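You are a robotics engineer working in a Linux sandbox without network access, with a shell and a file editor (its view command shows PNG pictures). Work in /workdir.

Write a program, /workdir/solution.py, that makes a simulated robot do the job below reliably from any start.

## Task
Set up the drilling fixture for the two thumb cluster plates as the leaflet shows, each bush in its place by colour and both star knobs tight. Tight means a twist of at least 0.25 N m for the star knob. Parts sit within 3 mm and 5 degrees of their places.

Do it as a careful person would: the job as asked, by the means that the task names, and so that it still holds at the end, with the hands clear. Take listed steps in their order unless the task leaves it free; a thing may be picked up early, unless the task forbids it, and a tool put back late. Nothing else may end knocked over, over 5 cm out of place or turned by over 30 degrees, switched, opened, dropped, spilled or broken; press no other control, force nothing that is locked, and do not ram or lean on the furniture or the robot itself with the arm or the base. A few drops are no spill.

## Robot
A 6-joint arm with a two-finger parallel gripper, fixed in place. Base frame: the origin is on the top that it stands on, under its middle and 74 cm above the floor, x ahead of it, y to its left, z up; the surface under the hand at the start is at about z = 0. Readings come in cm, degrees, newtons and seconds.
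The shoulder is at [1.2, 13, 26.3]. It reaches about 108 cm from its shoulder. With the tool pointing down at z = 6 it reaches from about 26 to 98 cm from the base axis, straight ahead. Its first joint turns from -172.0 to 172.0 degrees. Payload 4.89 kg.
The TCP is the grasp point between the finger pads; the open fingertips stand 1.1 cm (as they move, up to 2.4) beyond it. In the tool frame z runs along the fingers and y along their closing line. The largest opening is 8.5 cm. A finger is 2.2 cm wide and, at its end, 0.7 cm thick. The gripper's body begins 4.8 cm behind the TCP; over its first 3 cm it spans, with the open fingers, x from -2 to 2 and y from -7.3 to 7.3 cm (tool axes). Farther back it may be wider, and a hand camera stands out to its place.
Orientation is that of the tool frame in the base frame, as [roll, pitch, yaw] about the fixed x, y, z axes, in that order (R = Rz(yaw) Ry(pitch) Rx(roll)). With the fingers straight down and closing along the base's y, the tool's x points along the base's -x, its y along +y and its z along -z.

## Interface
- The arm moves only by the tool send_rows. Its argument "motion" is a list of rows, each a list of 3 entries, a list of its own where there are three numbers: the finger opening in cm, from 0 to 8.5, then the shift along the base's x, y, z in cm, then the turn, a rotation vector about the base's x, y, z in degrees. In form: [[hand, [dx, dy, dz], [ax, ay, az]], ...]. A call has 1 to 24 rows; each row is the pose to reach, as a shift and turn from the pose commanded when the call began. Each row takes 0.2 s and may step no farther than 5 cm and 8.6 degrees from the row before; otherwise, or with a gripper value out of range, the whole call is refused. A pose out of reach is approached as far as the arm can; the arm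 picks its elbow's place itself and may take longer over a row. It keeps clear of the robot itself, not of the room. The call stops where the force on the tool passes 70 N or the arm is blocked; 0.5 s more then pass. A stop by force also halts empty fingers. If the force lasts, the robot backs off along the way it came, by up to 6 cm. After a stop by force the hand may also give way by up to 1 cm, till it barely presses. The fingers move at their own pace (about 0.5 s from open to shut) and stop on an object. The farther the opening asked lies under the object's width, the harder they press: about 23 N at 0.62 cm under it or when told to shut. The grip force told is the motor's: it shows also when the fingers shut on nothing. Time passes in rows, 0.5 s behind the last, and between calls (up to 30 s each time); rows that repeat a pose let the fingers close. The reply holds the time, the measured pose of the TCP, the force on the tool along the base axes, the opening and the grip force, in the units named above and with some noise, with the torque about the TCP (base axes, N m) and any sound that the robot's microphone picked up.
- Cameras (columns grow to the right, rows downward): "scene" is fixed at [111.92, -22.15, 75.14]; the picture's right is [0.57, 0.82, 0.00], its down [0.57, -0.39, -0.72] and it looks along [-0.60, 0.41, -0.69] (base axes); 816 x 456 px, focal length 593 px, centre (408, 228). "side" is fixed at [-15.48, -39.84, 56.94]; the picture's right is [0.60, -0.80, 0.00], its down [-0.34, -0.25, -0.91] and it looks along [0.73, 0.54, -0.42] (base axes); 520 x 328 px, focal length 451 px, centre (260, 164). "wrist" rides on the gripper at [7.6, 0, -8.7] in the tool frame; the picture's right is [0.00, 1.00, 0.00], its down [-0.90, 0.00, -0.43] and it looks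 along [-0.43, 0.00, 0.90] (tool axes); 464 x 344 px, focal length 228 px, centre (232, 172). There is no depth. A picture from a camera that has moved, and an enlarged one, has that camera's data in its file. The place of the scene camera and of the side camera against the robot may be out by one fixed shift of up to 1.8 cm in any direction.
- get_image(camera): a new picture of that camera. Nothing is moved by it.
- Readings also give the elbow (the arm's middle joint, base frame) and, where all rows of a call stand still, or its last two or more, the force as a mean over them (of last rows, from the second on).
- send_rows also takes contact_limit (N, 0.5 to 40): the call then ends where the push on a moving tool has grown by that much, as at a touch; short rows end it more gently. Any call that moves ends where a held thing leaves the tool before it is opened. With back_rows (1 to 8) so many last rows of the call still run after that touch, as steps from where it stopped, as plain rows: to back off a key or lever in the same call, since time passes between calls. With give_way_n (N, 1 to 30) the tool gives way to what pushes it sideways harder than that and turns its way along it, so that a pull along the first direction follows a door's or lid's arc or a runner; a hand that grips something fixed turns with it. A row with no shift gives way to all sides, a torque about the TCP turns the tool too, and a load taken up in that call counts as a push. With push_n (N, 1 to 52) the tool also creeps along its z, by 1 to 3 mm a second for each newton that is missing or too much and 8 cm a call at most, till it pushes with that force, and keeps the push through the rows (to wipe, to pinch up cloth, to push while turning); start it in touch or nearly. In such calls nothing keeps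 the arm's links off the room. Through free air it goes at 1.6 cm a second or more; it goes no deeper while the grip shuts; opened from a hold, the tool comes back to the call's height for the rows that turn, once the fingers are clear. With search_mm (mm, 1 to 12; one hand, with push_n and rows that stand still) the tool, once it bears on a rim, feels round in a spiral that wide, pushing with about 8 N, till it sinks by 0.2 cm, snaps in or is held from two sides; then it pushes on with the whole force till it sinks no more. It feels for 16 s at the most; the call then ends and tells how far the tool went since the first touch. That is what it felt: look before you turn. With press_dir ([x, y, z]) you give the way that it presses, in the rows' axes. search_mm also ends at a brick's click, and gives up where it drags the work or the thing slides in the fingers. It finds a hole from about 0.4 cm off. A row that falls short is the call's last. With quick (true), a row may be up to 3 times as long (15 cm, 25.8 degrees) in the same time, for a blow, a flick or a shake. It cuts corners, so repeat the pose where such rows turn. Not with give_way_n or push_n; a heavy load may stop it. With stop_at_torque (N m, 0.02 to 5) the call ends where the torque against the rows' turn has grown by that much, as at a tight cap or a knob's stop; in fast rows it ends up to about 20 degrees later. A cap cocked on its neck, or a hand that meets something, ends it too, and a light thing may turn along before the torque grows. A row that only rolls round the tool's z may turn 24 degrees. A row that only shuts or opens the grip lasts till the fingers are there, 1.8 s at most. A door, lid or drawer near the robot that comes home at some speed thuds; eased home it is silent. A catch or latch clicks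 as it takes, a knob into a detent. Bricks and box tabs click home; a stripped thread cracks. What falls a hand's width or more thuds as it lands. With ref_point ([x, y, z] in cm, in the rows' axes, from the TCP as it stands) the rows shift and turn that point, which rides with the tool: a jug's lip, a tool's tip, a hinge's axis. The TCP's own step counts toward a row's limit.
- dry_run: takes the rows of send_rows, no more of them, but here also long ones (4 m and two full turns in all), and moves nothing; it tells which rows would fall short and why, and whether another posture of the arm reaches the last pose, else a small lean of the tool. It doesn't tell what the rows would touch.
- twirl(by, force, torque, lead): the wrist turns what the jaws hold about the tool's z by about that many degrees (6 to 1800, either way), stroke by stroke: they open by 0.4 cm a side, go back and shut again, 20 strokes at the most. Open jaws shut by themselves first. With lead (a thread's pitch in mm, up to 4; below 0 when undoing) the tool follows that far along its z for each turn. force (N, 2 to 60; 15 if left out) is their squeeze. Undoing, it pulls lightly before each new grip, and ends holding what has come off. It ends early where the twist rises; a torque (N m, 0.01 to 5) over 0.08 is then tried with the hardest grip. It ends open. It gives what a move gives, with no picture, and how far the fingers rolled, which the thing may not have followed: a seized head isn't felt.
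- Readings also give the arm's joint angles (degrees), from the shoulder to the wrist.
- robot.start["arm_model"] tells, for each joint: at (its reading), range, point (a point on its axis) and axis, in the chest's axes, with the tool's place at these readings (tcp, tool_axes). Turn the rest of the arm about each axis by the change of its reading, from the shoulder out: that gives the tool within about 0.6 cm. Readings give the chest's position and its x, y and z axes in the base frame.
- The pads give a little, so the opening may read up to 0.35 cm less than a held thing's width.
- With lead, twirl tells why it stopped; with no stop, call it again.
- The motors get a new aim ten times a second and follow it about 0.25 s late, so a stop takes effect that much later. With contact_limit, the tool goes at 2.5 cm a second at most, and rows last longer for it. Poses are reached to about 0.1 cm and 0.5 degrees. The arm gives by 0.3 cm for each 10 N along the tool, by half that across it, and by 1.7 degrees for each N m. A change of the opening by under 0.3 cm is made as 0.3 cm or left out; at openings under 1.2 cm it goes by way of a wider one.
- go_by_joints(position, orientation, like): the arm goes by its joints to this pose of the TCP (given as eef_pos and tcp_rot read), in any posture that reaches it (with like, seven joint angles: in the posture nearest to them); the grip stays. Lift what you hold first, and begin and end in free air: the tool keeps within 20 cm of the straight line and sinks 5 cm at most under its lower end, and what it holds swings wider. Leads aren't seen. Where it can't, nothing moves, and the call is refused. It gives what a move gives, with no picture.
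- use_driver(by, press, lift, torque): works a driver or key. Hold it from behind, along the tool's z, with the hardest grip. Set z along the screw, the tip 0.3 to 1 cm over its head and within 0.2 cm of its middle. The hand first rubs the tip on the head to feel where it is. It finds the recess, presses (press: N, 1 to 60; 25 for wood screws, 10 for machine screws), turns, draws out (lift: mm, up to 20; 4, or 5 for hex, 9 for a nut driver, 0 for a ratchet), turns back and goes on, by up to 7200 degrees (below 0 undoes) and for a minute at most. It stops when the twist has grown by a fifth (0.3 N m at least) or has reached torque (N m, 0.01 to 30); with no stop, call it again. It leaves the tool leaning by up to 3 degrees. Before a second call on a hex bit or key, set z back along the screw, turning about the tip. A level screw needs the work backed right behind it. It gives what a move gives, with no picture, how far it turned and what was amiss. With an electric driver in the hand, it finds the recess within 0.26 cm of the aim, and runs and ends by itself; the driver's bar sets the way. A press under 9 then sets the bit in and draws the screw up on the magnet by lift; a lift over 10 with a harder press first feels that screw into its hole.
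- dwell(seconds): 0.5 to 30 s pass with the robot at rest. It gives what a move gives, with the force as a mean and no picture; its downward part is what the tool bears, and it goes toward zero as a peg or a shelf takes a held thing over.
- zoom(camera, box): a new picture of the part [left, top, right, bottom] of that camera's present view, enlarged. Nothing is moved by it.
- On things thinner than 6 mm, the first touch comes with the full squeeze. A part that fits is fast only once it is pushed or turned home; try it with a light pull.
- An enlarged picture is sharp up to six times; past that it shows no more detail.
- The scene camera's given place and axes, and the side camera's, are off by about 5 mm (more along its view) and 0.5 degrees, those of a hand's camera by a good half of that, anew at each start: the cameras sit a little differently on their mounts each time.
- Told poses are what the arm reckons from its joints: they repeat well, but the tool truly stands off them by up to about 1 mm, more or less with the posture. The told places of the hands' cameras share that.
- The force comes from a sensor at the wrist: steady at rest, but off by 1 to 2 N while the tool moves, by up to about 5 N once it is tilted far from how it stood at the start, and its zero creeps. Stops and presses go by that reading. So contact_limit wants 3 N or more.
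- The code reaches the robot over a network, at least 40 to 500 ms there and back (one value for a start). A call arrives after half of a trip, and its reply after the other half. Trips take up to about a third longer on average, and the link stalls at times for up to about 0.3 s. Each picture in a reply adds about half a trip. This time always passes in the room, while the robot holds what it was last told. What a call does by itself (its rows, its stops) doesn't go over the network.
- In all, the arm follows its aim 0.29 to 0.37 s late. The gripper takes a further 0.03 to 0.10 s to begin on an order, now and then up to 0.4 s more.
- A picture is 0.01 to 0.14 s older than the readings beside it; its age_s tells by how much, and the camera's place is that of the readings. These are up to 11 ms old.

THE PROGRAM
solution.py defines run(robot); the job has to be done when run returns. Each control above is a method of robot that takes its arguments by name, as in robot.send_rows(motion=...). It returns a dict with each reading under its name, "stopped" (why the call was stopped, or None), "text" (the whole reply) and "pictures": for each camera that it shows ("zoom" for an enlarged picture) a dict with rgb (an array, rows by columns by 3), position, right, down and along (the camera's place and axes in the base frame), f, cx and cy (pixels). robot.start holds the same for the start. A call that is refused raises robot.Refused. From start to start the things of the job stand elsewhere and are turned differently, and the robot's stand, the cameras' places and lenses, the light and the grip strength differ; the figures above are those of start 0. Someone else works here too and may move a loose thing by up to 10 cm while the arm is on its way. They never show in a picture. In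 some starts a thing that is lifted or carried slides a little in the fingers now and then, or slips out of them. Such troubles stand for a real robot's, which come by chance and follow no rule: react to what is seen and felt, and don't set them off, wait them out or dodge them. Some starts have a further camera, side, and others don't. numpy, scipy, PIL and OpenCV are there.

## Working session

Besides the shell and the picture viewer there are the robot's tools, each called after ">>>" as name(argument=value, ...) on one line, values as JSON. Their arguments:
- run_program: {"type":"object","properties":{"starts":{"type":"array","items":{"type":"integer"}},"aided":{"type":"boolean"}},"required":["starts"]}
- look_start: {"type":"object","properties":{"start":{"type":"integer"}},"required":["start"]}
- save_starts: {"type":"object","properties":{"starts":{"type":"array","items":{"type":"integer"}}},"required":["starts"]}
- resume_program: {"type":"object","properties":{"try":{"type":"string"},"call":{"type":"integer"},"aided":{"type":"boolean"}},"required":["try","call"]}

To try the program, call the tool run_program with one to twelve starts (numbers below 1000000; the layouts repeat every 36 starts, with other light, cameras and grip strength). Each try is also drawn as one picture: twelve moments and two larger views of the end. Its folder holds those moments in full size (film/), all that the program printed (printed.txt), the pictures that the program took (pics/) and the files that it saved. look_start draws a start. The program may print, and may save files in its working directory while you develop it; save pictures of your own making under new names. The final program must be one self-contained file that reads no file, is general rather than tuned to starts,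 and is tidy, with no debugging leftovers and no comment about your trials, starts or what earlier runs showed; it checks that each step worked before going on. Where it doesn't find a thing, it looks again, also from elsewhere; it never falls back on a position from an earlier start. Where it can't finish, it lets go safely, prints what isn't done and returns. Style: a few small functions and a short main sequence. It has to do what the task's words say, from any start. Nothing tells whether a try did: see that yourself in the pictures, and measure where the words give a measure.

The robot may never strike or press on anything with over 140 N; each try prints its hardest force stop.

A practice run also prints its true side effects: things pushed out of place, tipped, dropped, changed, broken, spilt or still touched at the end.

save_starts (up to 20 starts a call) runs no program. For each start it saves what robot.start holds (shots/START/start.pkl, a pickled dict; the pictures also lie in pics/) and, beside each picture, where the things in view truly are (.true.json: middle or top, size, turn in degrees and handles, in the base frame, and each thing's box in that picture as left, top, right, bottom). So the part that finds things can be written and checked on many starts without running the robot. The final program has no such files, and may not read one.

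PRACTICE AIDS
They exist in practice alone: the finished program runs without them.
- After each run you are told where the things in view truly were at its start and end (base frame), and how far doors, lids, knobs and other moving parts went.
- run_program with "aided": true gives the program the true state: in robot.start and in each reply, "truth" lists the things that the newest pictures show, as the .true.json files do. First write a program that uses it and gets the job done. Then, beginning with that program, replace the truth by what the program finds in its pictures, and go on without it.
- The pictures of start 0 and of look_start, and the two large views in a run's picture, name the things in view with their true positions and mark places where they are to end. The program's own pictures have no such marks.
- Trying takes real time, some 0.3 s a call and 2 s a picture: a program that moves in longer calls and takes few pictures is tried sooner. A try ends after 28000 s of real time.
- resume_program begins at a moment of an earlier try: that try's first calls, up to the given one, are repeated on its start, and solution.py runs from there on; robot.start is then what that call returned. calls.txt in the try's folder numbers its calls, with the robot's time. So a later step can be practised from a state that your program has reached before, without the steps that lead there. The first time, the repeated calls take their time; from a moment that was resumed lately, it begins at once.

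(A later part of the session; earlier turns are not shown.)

```bash
cd /workdir; cat dev/p1_arm.py dev/p2_pic.py dev/p3_parts.py
```

```text
"""Sets up the drilling fixture for the two thumb cluster plates, as its leaflet shows.

Lengths are in cm, angles in degrees, poses are 4x4 matrices. The fixture's frame has x along
the base, y toward the leaflet and z = 0 on the bench. A part's frame lies under its middle.
"""
import heapq
from functools import cache
from itertools import islice, product

import cv2
import numpy as np
from scipy.ndimage import map_coordinates
from scipy.optimize import least_squares
from scipy.spatial import cKDTree
from scipy.spatial.transform import Rotation


class Trouble(Exception):
    """A step did not work."""


class Impasse(Trouble):
    """A step cannot be done, however often it is tried."""


# ---------------------------------------------------------------- geometry

def frame(x=0.0, y=0.0, z=0.0, yaw=0.0, pitch=0.0):
    a, b = np.radians([yaw, pitch])
    ca, sa, cb, sb = np.cos(a), np.sin(a), np.cos(b), np.sin(b)
    return np.array([[ca * cb, -sa, ca * sb, x], [sa * cb, ca, sa * sb, y],
                     [-sb, 0, cb, z], [0, 0, 0, 1.0]])


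def twist(shift, turn):
    pose = np.eye(4)
    pose[:3, :3] = Rotation.from_rotvec(turn, degrees=True).as_matrix()
    pose[:3, 3] = shift
    return pose


def turn_of(pose):
    return Rotation.from_matrix(pose[:3, :3]).as_rotvec(degrees=True)


def inv(pose):
    return np.linalg.inv(pose)


def apply(pose, points):
    return np.asarray(points, float) @ pose[:3, :3].T + pose[:3, 3]


def raised(pose, height):
    return frame(z=height) @ pose


def at_height(pose, z):
    return raised(pose, z - pose[2, 3])


def length(vectors):
    return np.linalg.norm(vectors, axis=-1)


def unit(vectors):
    return vectors / np.maximum(length(vectors), 1e-9)[..., None]


def wrap(angle, period=360.0):
    return (angle + period / 2) % period - period / 2


def bearing(vector):
    return np.degrees(np.arctan2(vector[1], vector[0]))


def apart(a, b):
    return length(a[:2, 3] - b[:2, 3])


def tilt_of(pose):
    return np.degrees(np.arccos(np.clip(pose[2, 2], -1, 1)))


# ---------------------------------------------------------------- the arm

DOWN = np.diag([-1.0, 1.0, -1.0, 1.0])
SHOULDER = np.array([6.0, 0.0, 26.3])
UPPER_ARM, FOREARM, WRIST_ASIDE, WRIST_LINK, HAND_LENGTH = 42.5, 39.2, 13.35, 10.0, 24.2
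CAMERA_MOUNT = np.array([[0, -0.9028, -0.4301, 7.644], [1, 0, 0, 0.0],
                         [0, -0.4301, 0.9028, -8.6], [0, 0, 0, 1]])
MAX_OPENING = 8.5
POST_HEADING = -105.0       # turned farther, the arm meets the post on its platform


def tip_reach(opening):
    """How far the fingertips stand beyond the TCP."""
    return np.interp(opening, [0, 1, 2, 3, 4, 5.6, 7, 8.5],
                     [2.39, 2.42, 2.41, 2.36, 2.23, 1.97, 1.61, 1.09])


def posture(tool):
    """The arm's heading, its stretch from shoulder to wrist, and the last joint's angle."""
    wrist = tool[:3, 3] - HAND_LENGTH * tool[:3, 2] - SHOULDER
    aside = np.degrees(np.arcsin(min(1.0, WRIST_ASIDE / length(wrist[:2]))))
    heading = bearing(wrist) - aside
    ahead, left = frame(yaw=heading)[:3, :2].T
    link = unit(np.cross(left, tool[:3, 2]))
    joint = wrist + WRIST_LINK * link
    roll = bearing([tool[:3, 1] @ np.cross(tool[:3, 2], link), -tool[:3, 1] @ link])
    return heading, np.hypot(joint @ ahead, joint[2]), roll


def in_reach(tool, spare=0.5):
    heading, stretch, roll = posture(tool)
    return heading > POST_HEADING and 15.3 < stretch < UPPER_ARM + FOREARM - spare and abs(roll) < 170


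def coordinates(tool):
    """Position, lean and yaw; the yaw is counted on so that the last joint stays in range."""
    axis = np.cross([0, 0, -1.0], tool[:3, 2])
    lean = unit(axis) * tilt_of(tool @ DOWN)
    yaw = bearing((twist(np.zeros(3), -lean) @ tool @ DOWN)[:, 0])
    heading, _, roll = posture(tool)
    return np.r_[tool[:3, 3], lean, heading - roll + wrap(yaw - heading + roll)]


def from_coordinates(c):
    return twist(c[:3], c[3:6]) @ frame(yaw=c[6]) @ DOWN


def is_same(a, b):
    return length(a[:3, 3] - b[:3, 3]) < 0.15 and length(turn_of(a @ inv(b))) < 0.5


def rows_through(poses, step, turn=8.2):
    """Poses at most one row apart, from the first of these through the others."""
    rows = []
    for a, b in zip(poses, poses[1:]):
        a, b = coordinates(a), coordinates(b)
        d = b - a
        count = int(max(length(d[:3]) / step, (length(d[3:6]) + abs(d[6])) / turn)) + 1
        rows += [from_coordinates(a + d * (i + 1) / count) for i in range(count)]
    return rows


class Arm:
    """Moves the arm by absolute poses, and keeps its latest readings and what it holds."""

    def __init__(self, robot):
        self.robot, self.load = robot, None
        self.read(robot.start)
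        self.opening = min(MAX_OPENING, self.width)

    def read(self, reply):
        turn = Rotation.from_euler("xyz", reply["tcp_rot"], degrees=True)
        self.pose = twist(reply["eef_pos"], turn.as_rotvec(degrees=True))
        self.width, self.text = reply["gripper_width"], reply.get("text", "")
        return reply.get("stopped")

    def motion(self, poses):
        """The rows for these poses; their turns run on past half a circle without a jump."""
        rows, last = [], np.zeros(3)
        for pose in poses:
            turn = turn_of(pose @ inv(self.pose))
            last = min((turn, turn - 360 * unit(turn)), key=lambda t: length(t - last))
            rows.append([float(self.opening), (pose - self.pose)[:3, 3].tolist(), last.tolist()])
        return rows

    def call(self, control, **arguments):
        try:
            return self.read(control(**arguments))
        except self.robot.Refused as refusal:
            raise Trouble(f"the robot refused ({refusal})") from refusal

    def send(self, rows, **options):
        return self.call(self.robot.send_rows, motion=self.motion(rows), **options)

    def twirl(self, turn, torque):
        lead = PITCH_MM if turn > 0 else -PITCH_MM
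        self.call(self.robot.twirl, by=turn, force=14, torque=torque, lead=lead)

    def glide(self, goal, step, **options):
        """Goes straight to a pose; returns why it stopped on the way, if it did."""
        for _ in range(8):
            rows = rows_through([self.pose, goal], step)
            batch = rows[:20] if len(rows) > 22 else rows + rows[-1:]
            stopped = self.send(batch, **options)
            if stopped or "out of reach" in self.text:
                return stopped or "out of reach"
            if len(rows) <= 22:
                return None
        return "no headway"

    def move(self, goal, step=4.8):
        stopped = self.glide(goal, step)
        if stopped:
            raise Trouble(f"a move was stopped ({stopped})")

    def grip(self, opening):
        self.opening = min(MAX_OPENING, opening)
        self.send([self.pose] * 2)

    def can_follow(self, *poses):
        """Asks the robot whether it gets through these poses."""
        rows = rows_through([self.pose, *poses], 60.0, 60.0)
        try:
            return "fall short" not in self.robot.dry_run(motion=self.motion(rows))["text"]
        except self.robot.Refused:
            return False

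# ---------------------------------------------------------------- pictures

FOCAL, PICTURE = 227.5, np.array([464, 344])
CLEAR_ROWS = 205            # above this row the open fingers hide nothing
LEAST_STEEPNESS = 0.55      # the sine of the flattest line of sight that is of use


def sample(image, pixels):
    return cv2.remap(image, pixels.astype(np.float32), None, cv2.INTER_LINEAR,
                     borderMode=cv2.BORDER_REPLICATE)


class Picture:
    """A picture of the hand camera, with the tool's pose and opening at that moment."""

    def __init__(self, data, opening, mount_error):
        self.rgb = data["rgb"].astype(np.float32)
        self.smooth = cv2.GaussianBlur(np.sqrt(self.rgb), (0, 0), 0.9)
        self.grain = 0.04 + 2.5 * np.median(length(self.smooth[::4, 1::4] - self.smooth[::4, ::4]))
        self.focal, self.centre = data["f"], np.array([data["cx"], data["cy"]]) - 0.5
        axes = Rotation.from_matrix(np.array([data["right"], data["down"], data["along"]]).T)
        self.told = twist(data["position"], axes.as_rotvec(degrees=True))
        self.tool = self.told @ inv(CAMERA_MOUNT)
        self.opening = opening
        self.correct(mount_error)

    def correct(self, mount_error):
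        self.camera = self.told @ mount_error
        self.eye, self.to_camera = self.camera[:3, 3], inv(self.camera)

    def pixels(self, points):
        v = apply(self.to_camera, points)
        return v[..., :2] / np.maximum(v[..., 2:], 1e-3) * self.focal + self.centre

    def inside(self, pixels, margin=1):
        size = np.array(self.rgb.shape[1::-1])
        return ((pixels >= margin) & (pixels <= size - 1 - margin)).all(-1)

    def shows(self, point):
        return self.inside(self.pixels(point)) and unit(self.eye - point)[2] > LEAST_STEEPNESS

    def shifted(self, point, z):
        """The point at height z that is seen where this one is."""
        return self.eye + (point - self.eye) * (z - self.eye[2]) / (point[2] - self.eye[2])

    def colours(self, points):
        return sample(self.rgb, self.pixels(points).reshape(-1, points.shape[-2], 2)).reshape(points.shape)


class Camera:
    """The hand camera, with the error of its mount and the bench's colour in this light."""

    def __init__(self, arm):
        self.arm, self.error, self.bench = arm, np.eye(4), None

    def take(self, *box):
        reply = self.arm.robot.zoom(camera="wrist", box=[float(side) for side in box])
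        return Picture(reply["pictures"]["zoom"], self.arm.width, self.error)

    def ahead(self):
        return self.take(94, 0, 370, CLEAR_ROWS)

    def wide(self):
        return [self.take(0, 0, 276, CLEAR_ROWS), self.take(188, 0, 464, CLEAR_ROWS)]

    def close_up(self, kind, pose):
        """A picture that is enlarged to this part and a margin round it."""
        points = apply(inv(self.arm.pose @ CAMERA_MOUNT @ self.error) @ pose, kind.hull)
        pixels = points[:, :2] / points[:, 2:] * FOCAL + PICTURE / 2
        size = (np.ptp(pixels, axis=0) + 3.0 * FOCAL / points[:, 2].mean()) / PICTURE
        half = PICTURE / 2 * np.clip(size.max(), 0.25, 1)
        middle = np.clip((pixels.min(0) + pixels.max(0)) / 2, half, PICTURE - half)
        return self.take(*(middle - half), *(middle + half))


def viewpoint(point, distance, yaw, lean):
    """The tool's pose from which the camera has this point amid its clear rows."""
    tool = frame(yaw=yaw, pitch=lean) @ DOWN
    sight = unit(np.array([0, (CLEAR_ROWS - PICTURE[1]) / 2 / FOCAL, 1]))
    return frame(*(point - apply(tool @ CAMERA_MOUNT, distance * sight))) @ tool


def bench_colour(pictures):
    """The logarithm of the blue bench's colour in this light."""
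    c = np.log(np.vstack([p.rgb[::3, ::3].reshape(-1, 3) for p in pictures]) + 4)
    c = c[c[:, 1] > 3.8]
    blue = c[:, 2] - c[:, 0]
    levels = np.arange(0.1, 0.95, 0.02)
    shares = np.array([np.mean(abs(blue - level) < 0.06) for level in levels])
    bluest = levels[shares > 0.35 * shares.max()].max()
    return np.median(c[abs(blue - bluest + 0.06) < 0.16], axis=0)


def colour_classes(rgb, bench):
    """How well each colour fits each class, from 0 to 1; the bench serves as the reference."""
    def over(value, limit, soft):
        return np.clip((value - limit) / soft + 0.5, 0, 1)
    red, green, blue = np.moveaxis(np.log(rgb + 4) - bench, -1, 0)
    warm = (red - blue) / 0.39          # 0 on the bench, about 0.85 on neutral grey
    olive = green - (red + blue) / 2
    neutral = 1 - over(warm, 1.55, 0.3)
    dark = neutral * np.maximum(over(warm, 0.28, 0.2) * over(-green, 0.36, 0.2),
                                over(-green, 0.85, 0.3))
    coloured = (1 - neutral) * (1 - over(-green, 1.7, 0.4))
    yellow = coloured * over(olive, 0.115, 0.05)
    crimson = coloured * over(-olive, 0.17, 0.1)
    grey = neutral * over(warm, 0.48, 0.25) * (1 - dark)
    return {"dark": dark, "grey": grey, "yellow": yellow, "red": crimson,
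            "gold": np.maximum(yellow, over(warm, 1.15, 0.2) * over(green, 0.3, 0.2)),
            "wood": np.clip(coloured - yellow - crimson, 0, 1),
            "bench": np.clip(neutral - dark - grey, 0, 1)}


class TopView:
    """Pictures laid flat on a level plane, and sorted into colour classes."""

    def __init__(self, pictures, bench, centre, size, scale):
        self.pictures, self.pose, self.scale = pictures, centre, scale
        self.size = np.round(np.array(size) * scale).astype(int)
        points = self.points(np.stack(np.meshgrid(*map(np.arange, self.size)), -1))
        self.rgb = np.zeros(points.shape, np.float32)
        self.source = np.full(points.shape[:2], -1)
        steepest = np.full(points.shape[:2], LEAST_STEEPNESS)
        for i, picture in enumerate(pictures):
            steep = unit(picture.eye - points)[..., 2]
            take = picture.inside(picture.pixels(points)) & (steep > steepest)
            self.rgb[take] = picture.colours(points)[take]
            self.source[take], steepest[take] = i, steep[take]
        self.seen = (self.source >= 0).astype(np.float32)
        classes = colour_classes(cv2.GaussianBlur(self.rgb, (0, 0), 0.7), bench)
        self.classes = {name: (c * self.seen).astype(np.float32) for name, c in classes.items()}

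    def points(self, cells):
        xy = (np.asarray(cells) - (self.size - 1) / 2) / self.scale
        return apply(self.pose, np.concatenate([xy, np.zeros_like(xy[..., :1])], -1))

    def cells(self, points):
        return apply(inv(self.pose), points)[..., :2] * self.scale + (self.size - 1) / 2

    def share(self, colour, point, radius):
        """How much of the surroundings of this point has this colour."""
        spots = self.cells(point + np.c_[ring(radius), np.zeros(len(ring(radius)))])
        return float(sample(self.classes[colour], spots[None]).mean())

    def shows(self, points):
        cells = self.cells(points)
        return bool(((cells > 0) & (cells < self.size - 1)).all() and sample(self.seen, cells[None]).all())

    def picture_at(self, point):
        column, row = np.round(self.cells(point)).astype(int)
        return self.pictures[self.source[row, column]] if self.shows(point[None]) else None

# ---------------------------------------------------------------- the parts

def ring(radius, x=0.0, y=0.0):
    angles = np.linspace(0, 2 * np.pi, 48 if np.max(radius) > 0.7 else 24, endpoint=False)
    return np.c_[x + radius * np.cos(angles), y + radius * np.sin(angles)]


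def oblong(long, wide, corner, x=0.0, y=0.0, spacing=0.25):
    """The outline of a rectangle with round corners, anticlockwise."""
    points = []
    for i, (sx, sy) in enumerate([(1, 1), (-1, 1), (-1, -1), (1, -1)]):
        angles = np.radians(90 * i + np.linspace(0, 90, 5))
        points += list(np.c_[sx * (long / 2 - corner) + corner * np.cos(angles),
                             sy * (wide / 2 - corner) + corner * np.sin(angles)])
    points = np.array(points + points[:1])
    run = np.r_[0, np.cumsum(length(np.diff(points, axis=0)))]
    at = np.linspace(0, run[-1], int(run[-1] / spacing), endpoint=False)
    return np.c_[x + np.interp(at, run, points[:, 0]), y + np.interp(at, run, points[:, 1])]


def star():
    angles = np.arange(0, 360, 3.0)
    radius = np.interp(abs(wrap(angles, 60)), [9, 12, 15, 18, 21, 24, 30],
                       [2.0, 1.965, 1.865, 1.755, 1.686, 1.641, 1.611])
    return radius[:, None] * np.c_[np.cos(np.radians(angles)), np.sin(np.radians(angles))]


def surface(solids, spacing=0.35):
    """Points all over the walls and tops of some upright prisms."""
    points = []
    for outline, bottom, top in solids:
        for z in np.linspace(bottom, top, int((top - bottom) / 0.6) + 2):
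            points += [(x, y, z) for x, y in outline]
        polygon = outline.astype(np.float32)
        grid = product(*(np.arange(a, b, spacing) for a, b in zip(outline.min(0), outline.max(0))))
        points += [(x, y, top) for x, y in grid if cv2.pointPolygonTest(polygon, (x, y), False) > 0]
    return np.array(points)


def sheet(corner, side, other_side, spacing=0.7):
    """Points all over a parallelogram."""
    u, v = (np.linspace(0, 1, int(length(np.array(s)) / spacing) + 2) for s in (side, other_side))
    return corner + np.array(list(product(u, v))) @ np.array([side, other_side])


class Kind:
    """A kind of part: stacked prisms (outline, bottom, top) and the holes in its top face.

    order: the order of its symmetry about z, 0 for a round part
    sides: how it can be gripped: the fingers' turn, their opening, the side's half length
    flank: the heights between which the pads should bear
    rests: its other ways of lying, as its tilt and its turn about its own axis
    """

    def __init__(self, name, colour, solids, holes, order, sides=(), flank=None, rests=()):
        self.name, self.colour, self.solids, self.holes = name, colour, solids, holes
        self.order, self.sides, self.flank, self.rests = order, sides, flank, rests
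        self.height = solids[-1][2]
        self.middle = np.array([0, 0, self.height / 2])
        self.outline = max((s[0] for s in solids), key=lambda o: length(o).max())
        self.half, self.radius = self.outline.max(0), length(self.outline).max()
        self.hull = np.vstack([np.c_[o, np.full(len(o), z)] for o, *zs in solids for z in zs])
        self.skin = surface(solids)
        self.marks = [(hole, self.height) for hole in holes]
        self.core = np.array([(0.75 * x, 0.75 * y, (bottom + top) / 2) for outline, bottom, top in solids
                              for x, y in outline[::len(outline) // 8]])


class Part:
    """A part at a pose, and the share of its edges that a picture showed there."""

    def __init__(self, kind, pose, share=1.0):
        self.kind, self.pose, self.share = kind, pose, share
        self.middle = apply(pose, kind.middle)
        self.span = np.ptp(apply(pose, kind.hull)[:, 2])


def stance(kind, spot, support, yaw, rest=(0, 0)):
    """The pose of a part that rests at this height, with its middle over the spot."""
    pose = frame(yaw=yaw, pitch=rest[0]) @ frame(yaw=rest[1])
    low = apply(pose, kind.hull)[:, 2].min() if rest[0] else 0
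    return frame(*(spot[:2] - apply(pose, kind.middle)[:2]), support - low) @ pose


PIN_HOLES = [(-5.6, 1.4), (5.4, -1.3)]
GOLD_HOLES = [(-3.6, -1.3), (3.0, 1.3)]
BLACK_HOLES = [(-1.4, 1.3), (0.8, -1.3)]
KEY_HOLES = [(-3.5, 1.0), (-1.4, -0.9), (0.8, 1.0), (3.0, -0.9), (5.5, 1.2)]
STUDS = [(-9.8, 0.0), (9.8, 0.0)]
RACK_SPOTS = list(product((-6, -2, 2, 6), (-2.2, 2.2)))
BASE_TOP, STUD_TOP, PIN_TOP, PITCH_MM = 1.7, 6.8, 5.2, 1.25
KNOB_TORQUE = 0.4

BASE = Kind("fixture base", "grey", [(oblong(27.2, 9.6, 0.5), 0, BASE_TOP)],
            [ring(0.53, *p) for p in PIN_HOLES], 1)
BASE.marks += [(ring(0.31, *p), STUD_TOP) for p in STUDS]
BASE.skin = surface(BASE.solids + [(ring(0.4, *p), BASE_TOP, STUD_TOP) for p in STUDS]
                    + [(oblong(1.5, 3.2, 0.1, x, 0), BASE_TOP, 4.9) for x in (-12.4, 12.4)]
                    + [(ring(0.7, *p), BASE_TOP, 2.3) for p in product((-12.3, 12.3), (-3.6, 3.6))])
RACK = Kind("rack", "wood", [(oblong(16.0, 8.4, 0.5), 0, 1.4)], [], 2)
PLATE_STAND = surface([(oblong(1.2, 9.0, 0.1, x, 0), -1.4, 0) for x in (-4.5, 4.5)])

LONG_SIDES = [(0, 5.6, 7), (180, 5.6, 7)]
PIN = Kind("locating pin", "grey", [(ring(0.5), 0.15, 4.3), (ring(0.35), 4.79, 4.8)], [],
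           0, [(0, 1.0, 0)], (2.6, 4.2), [(90, 0)])
BOARD = Kind("backing board", "wood", [(oblong(15.6, 5.6, 0.05), 0, 0.9)],
             [ring(0.54, *p) for p in PIN_HOLES], 1, LONG_SIDES, (0, 0.9))
PLATE = Kind("thumb cluster plate", "grey", [(oblong(15.6, 5.6, 0.8), 0, 0.3)],
             [ring(0.54, *p) for p in PIN_HOLES] + [oblong(1.4, 1.4, 0.02, *p) for p in KEY_HOLES],
             1, LONG_SIDES, (-0.25, 0.3))
TEMPLATE = Kind("drill template", "red", [(oblong(15.6, 5.6, 0.4), 0, 1.0)],
                [ring(0.54, *p) for p in PIN_HOLES]
                + [ring(0.62, *p) for p in GOLD_HOLES + BLACK_HOLES], 1, LONG_SIDES, (0, 1.0))
BUSH_BODY = [(ring(0.56), 0.1, 1.0), (ring(0.975), 1.0, 1.9)]
BUSH_GRIP = 0, [(0, 1.95, 0)], (0.85, 1.9), [(63, 0), (90, 0), (180, 0)]
GOLD_BUSH = Kind("gold bush", "gold", BUSH_BODY, [ring(0.39)], *BUSH_GRIP)
BLACK_BUSH = Kind("black bush", "dark", BUSH_BODY, [ring(0.29)], *BUSH_GRIP)
STRAP = Kind("clamp strap", "dark", [(oblong(6.4, 2.2, 0.3, spacing=0.2), 0, 1.0)], [ring(0.49)],
             2, [(0, 2.2, 2.8), (90, 6.4, 0.8)], (0, 1.0), [(90, 90)])
WASHER = Kind("clamp washer", "grey", [(ring(1.115), 0, 0.4)], [ring(0.485)],
              0, [(0, 2.25, 0)], (-0.2, 0.4))
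KNOB = Kind("star knob", "yellow", [(ring(1.1), 0, 1.3), (star(), 1.3, 2.6)], [],
            6, [(0, 3.75, 0.72), (30, 4.0, 0.3)], (1.2, 2.6), [(59, 30), (90, 30), (180, 0)])
KINDS = [TEMPLATE, BOARD, PLATE, KNOB, STRAP, GOLD_BUSH, BLACK_BUSH, WASHER, PIN]
FOOT_ON_RACK = {PIN: 0.6, GOLD_BUSH: 0.6, BLACK_BUSH: 0.6, WASHER: 2.0}

# The leaflet's steps: the part, the places, its foot's height there, and the height of the
# pin, stud or rim that its foot meets on the way down.
LEAFLET = [(PIN, PIN_HOLES, 0.4, 1.8),
           (BOARD, [(0, 0)], 1.8, PIN_TOP),
           (PLATE, [(0, 0)], 2.7, PIN_TOP),
           (PLATE, [(0, 0)], 3.0, PIN_TOP),
           (TEMPLATE, [(0, 0)], 3.3, PIN_TOP),
           (GOLD_BUSH, GOLD_HOLES, 3.4, 4.3),
           (BLACK_BUSH, BLACK_HOLES, 3.4, 4.3),
           (STRAP, STUDS, 4.3, STUD_TOP),
           (WASHER, STUDS, 5.3, STUD_TOP),
           (KNOB, STUDS, 5.7, STUD_TOP)]
```

```bash
cd /workdir; cat dev/p4_see.py dev/p5_bench.py
```

```text
# ---------------------------------------------------------------- finding parts in pictures

def silhouette(kind, yaw, scale):
    """A filter that weighs a part's top face against a band around it."""
    half = int((kind.radius + 1.0) * scale)
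    face, whole = np.zeros((2, 2 * half + 1, 2 * half + 1), np.uint8)

    def draw(image, outline, value):
        cells = outline @ frame(yaw=yaw)[:2, :2].T * scale + half
        cv2.fillPoly(image, [np.round(cells * 16).astype(np.int32)], value, shift=4)
    draw(whole, kind.outline, 1)
    draw(face, kind.outline, 1)
    for hole in kind.holes:
        draw(face, hole, 0)
    distance = cv2.distanceTransform(1 - whole, cv2.DIST_L2, 5) / scale
    band = (distance > 0.15) & (distance < 0.8)
    face = cv2.erode(face, np.ones((2, 2), np.uint8))
    return (face / face.sum()).astype(np.float32), (band / band.sum()).astype(np.float32)


def sightings(view, kind, least=0.45):
    """Places in a top view that look like this part, as (score, pose), the best first."""
    mask = view.classes[kind.colour]
    period = {0: 1, 1: 180, 2: 180, 6: 60}[kind.order]
    yaws = np.arange(0, period, 4 if kind.radius > 5 else 10)
    best, best_yaw = np.zeros_like(mask), np.zeros_like(mask)
    for yaw in yaws:
        face, band = silhouette(kind, yaw, view.scale)
        score = cv2.filter2D(mask, -1, face - band, borderType=cv2.BORDER_CONSTANT)
        best_yaw[score > best] = yaw
        best = np.maximum(best, score)
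    found = []
    while best.max() > least and len(found) < 12:
        row, column = np.unravel_index(best.argmax(), best.shape)
        pose = view.pose @ frame(yaw=best_yaw[row, column])
        pose[:3, 3] = view.points([column, row])
        found.append((float(best.max()), pose, view.pictures[max(view.source[row, column], 0)]))
        cv2.circle(best, (int(column), int(row)), int((kind.half[1] + 0.9) * view.scale), 0, -1)
    return found


def finger_boxes(opening):
    """Boxes (low corner, high corner) round the finger on the tool's +y side, and the palm."""
    y, tip = opening / 2, tip_reach(opening)
    return np.array([[(-1.1, y, tip - 3.8), (1.1, y + 0.7, tip)],
                     [(-0.8, y + 0.7, tip - 3.8), (0.8, y + 1.35, tip - 0.7)],
                     [(-1.5, y, tip - 6.2), (1.5, y + 3.1, tip - 3.5)],
                     [(-1.95, 0, -9.0), (1.95, 6.3 + opening / 8.5, tip - 6.2)]])


def behind_fingers(picture, points):
    eye, points = apply(inv(picture.tool), picture.eye), apply(inv(picture.tool), points)
    points[:, 1] = abs(points[:, 1])
    boxes = finger_boxes(picture.opening)[:3] + np.array([-0.15, 0.15])[:, None]
    along = (boxes[None] - eye) / (points - eye + 1e-9)[:, None, None]
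    enter, leave = along.min(2).max(2), along.max(2).min(2)
    return ((enter < leave) & (enter < 1) & (leave > 0)).any(1)


def visible_edges(kind, pose, picture):
    """Points on the part's edges that this picture shows, with the edges' directions there."""
    eye = apply(inv(pose), picture.eye)
    points, tangents = [], []

    def add(outline, z, shown=slice(None)):
        along = unit(np.roll(outline, -1, 0) - np.roll(outline, 1, 0))
        points.append(np.c_[outline, np.full(len(outline), z)][shown])
        tangents.append(np.c_[along, np.zeros(len(along))][shown])
    for outline, bottom, top in kind.solids:
        along = np.roll(outline, -1, 0) - np.roll(outline, 1, 0)
        facing = (unit(along[:, ::-1] * [1, -1]) * (eye[:2] - outline)).sum(1)
        wall = facing / length(eye) * (top - bottom) > 0.12
        if kind is not PIN or top == kind.height:
            add(outline, top, (facing > 0) | (eye[2] > top))
        add(outline, bottom, wall | (eye[2] < bottom))
        if kind.order == 0 and wall.any():
            aside = np.degrees(np.arccos(min(1.0, outline[0, 0] / length(eye[:2]))))
            for side, z in product((-aside, aside), np.arange(bottom + 0.1, top, 0.15)):
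                points.append([apply(frame(yaw=bearing(eye) + side), [outline[0, 0], 0, z])])
                tangents.append([[0, 0, 1.0]])
    for outline, z in kind.marks:
        add(outline, z, np.full(len(outline), eye[2] > z))
    points, tangents = np.vstack(points), np.vstack(tangents)
    shown = ~behind_fingers(picture, apply(pose, points))
    rays = points[:, None] + unit(eye - points)[:, None] * np.arange(0.1, 4, 0.12)[:, None]
    for outline, bottom, top in kind.solids if len(kind.solids) > 1 else []:
        within = length(rays[..., :2]) < length(outline).min() - 0.03
        shown &= ~(within & (rays[..., 2] > bottom) & (rays[..., 2] < top)).any(1)
    return points[shown], tangents[shown]


def across(picture, points, tangents):
    """The directions in the picture that are square to these edges."""
    return unit(picture.pixels(points + 0.01 * tangents) - picture.pixels(points))[:, ::-1] * [1, -1]


def best_shift(kind, pose, pictures, span):
    """The level shift, span at most, that lays most of the part's edges on those in the pictures."""
    grid = np.linspace(-span, span, 17)
    shifts = np.array(list(product(grid, grid, [0])))
    votes = np.zeros(len(shifts))
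    for picture in pictures:
        points, tangents = visible_edges(kind, pose, picture)
        if len(points):
            points = apply(pose, points)
            pixels = picture.pixels(points + shifts[:, None])
            width = max(1.0, span / 8 * picture.focal / length(points - picture.eye).mean())
            side = width * across(picture, points, tangents @ pose[:3, :3].T)
            contrast = length(sample(picture.smooth, pixels + side) - sample(picture.smooth, pixels - side))
            votes += (contrast / (contrast + 6 * picture.grain)).sum(1)
    return shifts[np.argmax(votes * (1 - 0.02 * length(shifts) / span))]


def nearest_edges(picture, points, tangents, span):
    """For each point: the picture's edge beside it, its normal and its weight (nan: unseen)."""
    pixels, normals = picture.pixels(points), across(picture, points, tangents)
    reach = max(2.5, span * picture.focal / length(points - picture.eye).mean())
    steps = np.arange(-np.ceil(reach) - 1, np.ceil(reach) + 1.1, 0.5)
    lines = pixels[:, None] + steps[:, None] * normals[:, None]
    profile = np.stack([map_coordinates(picture.smooth[..., c], lines.T[::-1], order=1).T
                        for c in range(3)], -1)
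    slope, steps = length(profile[:, 2:] - profile[:, :-2]), steps[1:-1]
    peak = (slope[:, 1:-1] >= slope[:, :-2]) & (slope[:, 1:-1] > slope[:, 2:])
    merit = peak * np.sqrt(slope[:, 1:-1]) * np.exp(-0.7 * (steps[1:-1] / reach) ** 2)
    row, at = np.arange(len(points)), merit.argmax(1) + 1
    before, strength, after = slope[row, at - 1], slope[row, at], slope[row, at + 1]
    offset = steps[at] + 0.25 * (before - after) / np.minimum(before - 2 * strength + after, -1e-6)
    weight = np.clip((strength - picture.grain) / (2 * picture.grain), 0, 1) * peak[row, at - 1]
    weight[~picture.inside(pixels, 3)] = np.nan
    return pixels + offset[:, None] * normals, normals, weight


LYING = (1, 1, 0, 0, 0, 10)             # how freely a fit may shift (cm) and turn (degrees)
FREE = (0.5, 0.5, 0.5, 6, 6, 6)


def fit(kind, pose, pictures, freedom=LYING, span=0.4, mount_freedom=(0,) * 6):
    """Moves a part, about its middle and along the base's axes, till its edges lie on those in
    the pictures. Returns its pose and the share of its edges that were found there."""
    if span > 0.25:
        pose = frame(*best_shift(kind, pose, pictures, span)) @ pose
    centre = frame(*apply(pose, kind.middle))
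    mount = inv(pictures[0].told) @ pictures[0].camera
    spread = np.r_[freedom, mount_freedom].astype(float)
    free = np.flatnonzero(spread)

    def settle(x):
        change = np.zeros(12)
        change[free] = x * spread[free]
        for picture in pictures if any(mount_freedom) else []:
            picture.correct(mount @ twist(change[6:9], change[9:]))
        return centre @ twist(change[:3], change[3:6]) @ inv(centre) @ pose

    def misses(x, seen):
        moved = settle(x)
        return np.concatenate([((p.pixels(apply(moved, points)) - edges) * normals).sum(1)
                               for p, points, edges, normals, _ in seen])
    x, share = np.zeros(len(free)), 0.0
    for span in np.geomspace(max(0.12, span / 2), 0.04, 6):
        moved, seen = settle(x), []
        for p in pictures:
            points, tangents = visible_edges(kind, moved, p)
            if len(points):
                seen.append((p, points, *nearest_edges(
                    p, apply(moved, points), tangents @ moved[:3, :3].T, span)))
        weights = np.concatenate([s[4] for s in seen] + [[]])
        if np.isfinite(weights).sum() < 12:
            return pose, 0.0
        pixel = length(centre[:3, 3] - pictures[0].eye) / pictures[0].focal
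        miss = misses(x, seen)
        slopes = np.array([misses(x + 1e-3 * e, seen) - miss for e in np.eye(len(x))]).T / 1e-3
        step = np.zeros(len(x))
        for soft in np.array([0.8, 0.5, 0.3, 0.3]) * max(span / pixel, 2.0):
            w = np.nan_to_num(weights) / (1 + ((miss + slopes @ step) / soft) ** 2) ** 2
            w *= (pixel / 0.05) ** 2 / max(1.0, len(w) / 100)
            step = -np.linalg.solve(slopes.T @ (w[:, None] * slopes) + 0.05 * np.eye(len(x)),
                                    slopes.T @ (w * miss) + 0.05 * x)
        x = x + step
        share = np.nanmean(weights * (abs(miss + slopes @ step) < max(1.0, 0.035 / pixel)))
    return settle(x), share


class Evidence:
    """What a picture has to say for a kind of part: edges by their direction, and colour."""

    def __init__(self, picture, kind, bench):
        self.picture, self.kind, self.known_maps = picture, kind, {}
        dx, dy = (cv2.Sobel(picture.smooth, -1, *order) / 8 for order in ((1, 0), (0, 1)))
        slopes = np.array([length(dx * np.cos(a) + dy * np.sin(a)) for a in np.arange(8) * np.pi / 8])
        slopes = np.maximum(0, slopes - np.roll(slopes, 4, 0)).astype(np.float32)
        self.edges = slopes / (slopes + 2 * picture.grain)
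        self.colour = colour_classes(cv2.GaussianBlur(picture.rgb, (0, 0), 1), bench)[kind.colour]

    def maps(self, slack):
        """The edges, widened by so many pixels, with the colour as the last map."""
        if slack not in self.known_maps:
            disc = cv2.getStructuringElement(cv2.MORPH_ELLIPSE, (2 * slack + 1,) * 2)
            maps = [cv2.GaussianBlur(cv2.dilate(e, disc), (0, 0), slack / 2) for e in self.edges]
            maps = np.array(maps + [self.colour], np.float32)
            self.known_maps[slack] = np.pad(maps, ((0, 0), (1, 1), (1, 1)), constant_values=0.15)
        return self.known_maps[slack]

    def votes(self, pose, moves, slack):
        """How well the part would fit the picture after each of these moves from a pose."""
        picture, maps = self.picture, self.maps(slack)
        points, tangents = visible_edges(self.kind, pose, picture)
        if len(points) < 12:
            return np.zeros(len(moves))
        some = np.linspace(0, len(points) - 1, 70).astype(int)
        points = apply(pose, np.vstack([points[some], self.kind.core]))
        normals = across(picture, points[:70], tangents[some] @ pose[:3, :3].T)
        layers = np.r_[np.round(bearing(normals.T) / 22.5).astype(int) % 8, [8] * len(self.kind.core)]
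        x, y, z = np.moveaxis((picture.to_camera @ moves)[:, :3] @ np.c_[points, np.ones(len(points))].T, 1, 0)
        columns, rows = (np.clip(v / z * picture.focal + centre + 1.5, 0, size - 1).astype(int)
                         for v, centre, size in zip((x, y), picture.centre, maps.shape[:0:-1]))
        found = maps[layers, rows, columns]
        return found[:, :70].mean(1) + 0.25 * found[:, 70:].mean(1)


def moves_about(point, changes):
    """For each row of shift and turn about a point, the matrix that makes it."""
    moves = np.tile(np.eye(4), (len(changes), 1, 1))
    moves[:, :3, :3] = Rotation.from_rotvec(changes[:, 3:], degrees=True).as_matrix()
    moves[:, :3, 3] = point + changes[:, :3] - moves[:, :3, :3] @ point
    return moves


def rough_poses(kind, rests, evidence, supports, count=12):
    """The likeliest poses of a part that rests, in one of these ways, on one of these points."""
    origin, found = supports.mean(0), []
    moves = moves_about(origin, np.c_[supports - origin, np.zeros_like(supports)])
    for rest in rests:
        period = 360 if rest[0] % 180 else 360 // (kind.order or 360)
        for yaw in range(0, period, 6 if kind.radius > 5 else 12):
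            pose = stance(kind, origin, origin[2], yaw, rest)
            votes = sum(e.votes(pose, moves, 5 if kind.radius > 5 else 2) for e in evidence)
            found += [(votes[i], moves[i] @ pose) for i in np.argsort(-votes)[:20]]
    poses = []
    for _, pose in sorted(found, key=lambda item: -item[0]):
        if len(poses) < count and not any(is_alike(kind, pose, other) for other in poses):
            poses.append(pose)
    return poses


def is_alike(kind, a, b):
    turn = length(turn_of(inv(a) @ b)) if kind.order == 1 else tilt_of(inv(a) @ b)
    return length(apply(a, kind.middle) - apply(b, kind.middle)) < 0.5 + kind.radius / 4 and turn < 22


def refine(kind, pose, evidence, may_tilt):
    """Improves a rough pose by ever narrower random trials, and then by a fit to the edges."""
    random, long = np.random.default_rng(0), kind.radius > 5
    spread = np.array([0.25, 0.25, 0.4, 14 * may_tilt, 14 * may_tilt, 8]) * np.repeat([1 + 1.5 * long, 1 - long / 3], 3)
    for slack in (5, 5, 5, 4, 4, 3, 3, 2, 2, 1) if long else (3, 3, 2, 2, 2, 1, 1):
        changes, middle = random.normal(0, spread, (500, 6)), apply(pose, kind.middle)
        votes = sum(e.votes(pose, moves_about(middle, changes), slack) for e in evidence)
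        best = changes[np.argsort(-votes)[:20]]
        pose, spread = moves_about(middle, best.mean(0)[None])[0] @ pose, 0.3 * spread + 0.7 * best.std(0)
    freedom = (0.3, 0.3, 0.3, 5 * may_tilt, 5 * may_tilt, 5)
    pose, share = fit(kind, pose, [e.picture for e in evidence], freedom, 0.2)
    votes = np.mean([e.votes(pose, np.eye(4)[None], 1) for e in evidence])
    return Part(kind, pose, share), share / 2 + votes - 0.05 * may_tilt


# ---------------------------------------------------------------- what stands on the bench

VIEW_HEIGHT = 1.2
PROPPED = [(tilt, 0) for tilt in (-38, -26, -14, 14, 26, 38)]       # a long part with one end up
WORK_AREA = np.array([(-40.0, -36.0), (42.0, 34.0)])
ROBOT_BODY = surface([(oblong(26.0, 34.7, 0.1, 2.5, -4.15, 0.6), 6.5, 10),
                      (ring(10.0, *SHOULDER[:2]), 10, 34)], 1.0)
EASEL_HALF, EASEL_RISE = 21.2, np.array([0, 15.5, 27.0])
EASEL = np.vstack([sheet((-EASEL_HALF, 0, 0), (2 * EASEL_HALF, 0, 0), EASEL_RISE),
                   sheet((-60, 20, 0), (120, 0, 0), (0, 0, 60), 2.0)])
BEYOND_BENCH = sheet((49, -10, 0), (0, 50, 0), (0, 0, 28), 1.5)


def find_easel(view):
    """The middle of the leaflet's foot: paper behind it, bare bench before and beside it."""
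    grid = np.stack(np.meshgrid(np.arange(-25, 25.01, 1 / view.scale),
                                np.arange(-5, 5.01, 1 / view.scale)), -1)
    best = (0.0, None)
    for yaw in range(-8, 9):
        u, v = np.moveaxis(grid @ frame(yaw=yaw)[:2, :2], -1, 0)
        paper = (abs(u) < EASEL_HALF) & (v > 0) & (v < 1.2)
        bare = (abs(u) < EASEL_HALF + 2) & (abs(v) < 1.2) & ~paper
        score = sum(cv2.filter2D(view.classes[colour], -1, (mask / mask.sum()).astype(np.float32))
                    for colour, mask in (("grey", paper), ("bench", bare))) / 2
        score[:int(view.size[1] / 2 + 8 * view.scale)] = 0
        if score.max() > best[0]:
            cell = np.unravel_index(score.argmax(), score.shape)[::-1]
            best = score.max(), view.pose @ frame(*apply(inv(view.pose), view.points(cell)), yaw)
    return best[1] if best[0] > 0.7 else None


class Bench:
    """The fixture, the leaflet's easel, the rack, the plates' stand, and the parts.

    stray: the part that has last left the hand, at the pose where it is thought to be
    failed_grasps: the styles of grasp that have not worked in the present step
    """

    def __init__(self, camera, fixture):
        self.camera, self.fixture = camera, fixture
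        self.easel = self.rack = self.map = self.stray = None
        self.loose, self.fitted, self.slots, self.failed_grasps = [], [], [], set()

    def obstacles(self, without=None):
        parts = [p for p in self.loose + self.fitted + [self.stray] if p is not None and p is not without]
        points = [ROBOT_BODY, apply(self.fixture, BEYOND_BENCH), apply(self.fixture, BASE.skin)]
        points += [apply(self.easel, EASEL)] if self.easel is not None else []
        points += [apply(self.rack, RACK.skin)] if self.rack is not None else []
        points += [apply(slot, PLATE_STAND) for slot in self.slots]
        return np.vstack(points + [apply(p.pose, p.kind.skin) for p in parts])

    def forget(self, part):
        self.loose, self.stray = [p for p in self.loose if p is not part], None

    def in_work_area(self, point, picture):
        """Whether a sighting lies on the bench, and not on the leaflet or the platform."""
        x, y, _ = apply(inv(self.fixture), point)
        ray = point + np.linspace(0, 0.7, 50)[:, None] * (picture.eye - point)
        u, v, z = apply(inv(self.easel), ray).T
        on_leaflet = (abs(u) < EASEL_HALF) & (v * EASEL_RISE[2] > z * EASEL_RISE[1])
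        on_platform = (ray[:, 0] < 15.5) & (abs(ray[:, 1] + 4.2) < 17.4) & (ray[:, 2] < 10)
        return ((WORK_AREA[0] < (x, y)).all() and ((x, y) < WORK_AREA[1]).all()
                and not on_leaflet.any() and not on_platform.any())

    def on_rack(self, point):
        return self.rack is not None and covers(Part(RACK, self.rack), point)

    def supports(self, kind, point):
        """The heights at which a part's foot may be here."""
        if self.on_rack(point):
            return [FOOT_ON_RACK.get(kind, RACK.height)]
        return [1.4, 0.0] if kind is PLATE else [0.0]

    def identify(self, kind, spot, picture):
        """The best pose for a part that was sighted at this spot, and how well it fits."""
        point, yaw = spot[:3, 3], bearing(spot[:, 0])
        turns = {1: (0, 180), 6: (0, 20, 40)}.get(kind.order, (0,))
        poses = [stance(kind, picture.shifted(point, z + kind.height), z, yaw + turn)
                 for z in self.supports(kind, point) for turn in turns]
        fits = [fit(kind, pose, [picture], span=0.6) for pose in poses]
        if max(share for _, share in fits) < 0.8:
            point = picture.shifted(point, kind.radius)
            fits += [fit(kind, stance(kind, point, 0, yaw, rest), [picture], span=0.6)
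                     for rest in kind.rests for yaw in range(0, 360, 30)]
        return max(fits, key=lambda result: result[1] - 0.08 * (tilt_of(result[0]) > 10))

    def find_rack(self, view):
        guesses = [(at_height(spot, 0), picture) for _, spot, picture in sightings(view, RACK, 0.7)]
        guesses += [(self.rack, p) for p in view.pictures if self.rack is not None]
        for guess, picture in guesses:
            pose, share = fit(RACK, guess, [picture], span=0.8)
            if share > 0.75:
                self.rack = pose
                return

    def standing_pins(self, view):
        for x, y in RACK_SPOTS if self.rack is not None else []:
            pin = Part(PIN, self.rack @ frame(x, y, FOOT_ON_RACK[PIN]))
            picture, top = view.picture_at(pin.middle), apply(pin.pose, [0, 0, PIN.height])
            if picture and view.share("grey", picture.shifted(top, VIEW_HEIGHT), 0.2) > 0.25:
                yield pin

    def sighted_parts(self, view):
        """The loose parts in a top view. Of small ones at one spot, the best fit counts."""
        found = [Part(BASE, self.fixture)]
        for kind in KINDS[:-1]:
            for score, spot, picture in sightings(view, kind):
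                point = spot[:3, 3]
                rivals = [part for part in found if covers(part, point)]
                is_rack = kind is BOARD and self.on_rack(point)
                if is_rack or any(rival.kind.radius > 1.5 for rival in rivals):
                    continue
                if self.in_work_area(point, picture):
                    part = Part(kind, *self.identify(kind, spot, picture))
                    if part.share > max([1.2 - score] + [rival.share for rival in rivals]):
                        found = [other for other in found if other not in rivals] + [part]
        return found[1:] + [pin for pin in self.standing_pins(view)
                            if not any(covers(part, pin.middle) for part in found)]

    def update(self, view):
        """Takes in what a top view shows, and returns the loose parts in it."""
        self.find_rack(view)
        found = self.sighted_parts(view)
        self.loose = found + [old for old in self.loose
                              if not view.shows(apply(old.pose, old.kind.hull))
                              and not any(covers(new, old.middle) for new in found)]
        for part in found:
            on_stand = part.kind is PLATE and part.pose[2, 3] > 1
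            if on_stand and len(self.slots) < 2 and all(apart(part.pose, s) > 7 for s in self.slots):
                self.slots.append(part.pose)
        return found

    def resting_points(self, kind, point):
        """Points all round this one, at the heights where something could bear such a part."""
        step = 0.6 if kind.radius > 5 else 0.3
        grid = np.array(list(product(np.arange(-10, 10.1, step), repeat=2))) + point[:2]
        known = self.obstacles(without=self.stray)
        known = known[(abs(known[:, :2] - point[:2]) < 19).all(1) & (known[:, 2] < 7)]
        heights = np.zeros((128, 128), np.float32)
        np.maximum.at(heights, tuple(np.round((known[:, :2] - point[:2]) / 0.3).astype(int).T + 64), known[:, 2])
        cells = tuple(np.round((grid - point[:2]) / 0.3).astype(int).T + 64)
        levels = [cv2.dilate(heights, np.ones((size, size)))[cells] for size in (2, int(kind.radius / 0.2))]
        levels += [0 * levels[0], (levels[0] + levels[1]) / 2][:1 + (kind.radius > 3)]
        points = np.unique(np.vstack([np.c_[grid, z.round(1)] for z in levels]), axis=0)
        return points[~self.is_taken(kind, points + kind.middle)]

    def is_taken(self, kind, points):
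        """Whether a known part of about this size has its middle there."""
        middles = [p.middle for p in self.loose + self.fitted if abs(p.kind.radius / kind.radius - 1) < 0.2]
        return (length(points[..., None, :] - np.reshape(middles, (-1, 3))) < 0.9).any(-1)

    def search(self, kind, point, pictures):
        """A part near this point that is none of those known, however it lies; or None."""
        evidence = [Evidence(picture, kind, self.camera.bench) for picture in pictures]
        supports = self.resting_points(kind, point)
        poses = rough_poses(kind, [(0, 0), *kind.rests], evidence, supports)
        if kind.radius > 3:
            poses += rough_poses(kind, PROPPED, evidence, supports[supports[:, 2] < 3.2], 8)
        results = [refine(kind, pose, evidence, may_tilt) for pose in poses for may_tilt in (False, True)]
        results = [(part, merit) for part, merit in results
                   if part.share > 0.5 and not self.is_taken(kind, part.middle)]
        part, merit = max(results, key=lambda result: result[1], default=(None, 0))
        return part if merit > 0.85 else None

    def odd_spots(self, kind):
        """Places in the map with something of this part's size that is not known."""
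        count, _, stats, centres = cv2.connectedComponentsWithStats(
            (self.map.seen - self.map.classes["bench"] > 0.5).astype(np.uint8))
        areas = stats[:, cv2.CC_STAT_AREA] / self.map.scale ** 2 / (kind.half[0] * max(kind.half[1], kind.height))
        spots = self.map.points(centres[(areas > 0.8) & (areas < 10)])
        return [spot for spot in spots if self.in_work_area(spot, self.map.picture_at(spot) or self.map.pictures[0])
                and all(length((spot - part.middle)[:2]) > 2.5 for part in self.loose)]


def covers(part, point):
    """Whether a point lies within a part's outline, as seen from above."""
    offset = apply(inv(frame(*part.middle, bearing(part.pose[:, 0]))), point)[:2]
    return (abs(offset) < part.kind.half + 0.3).all()
```

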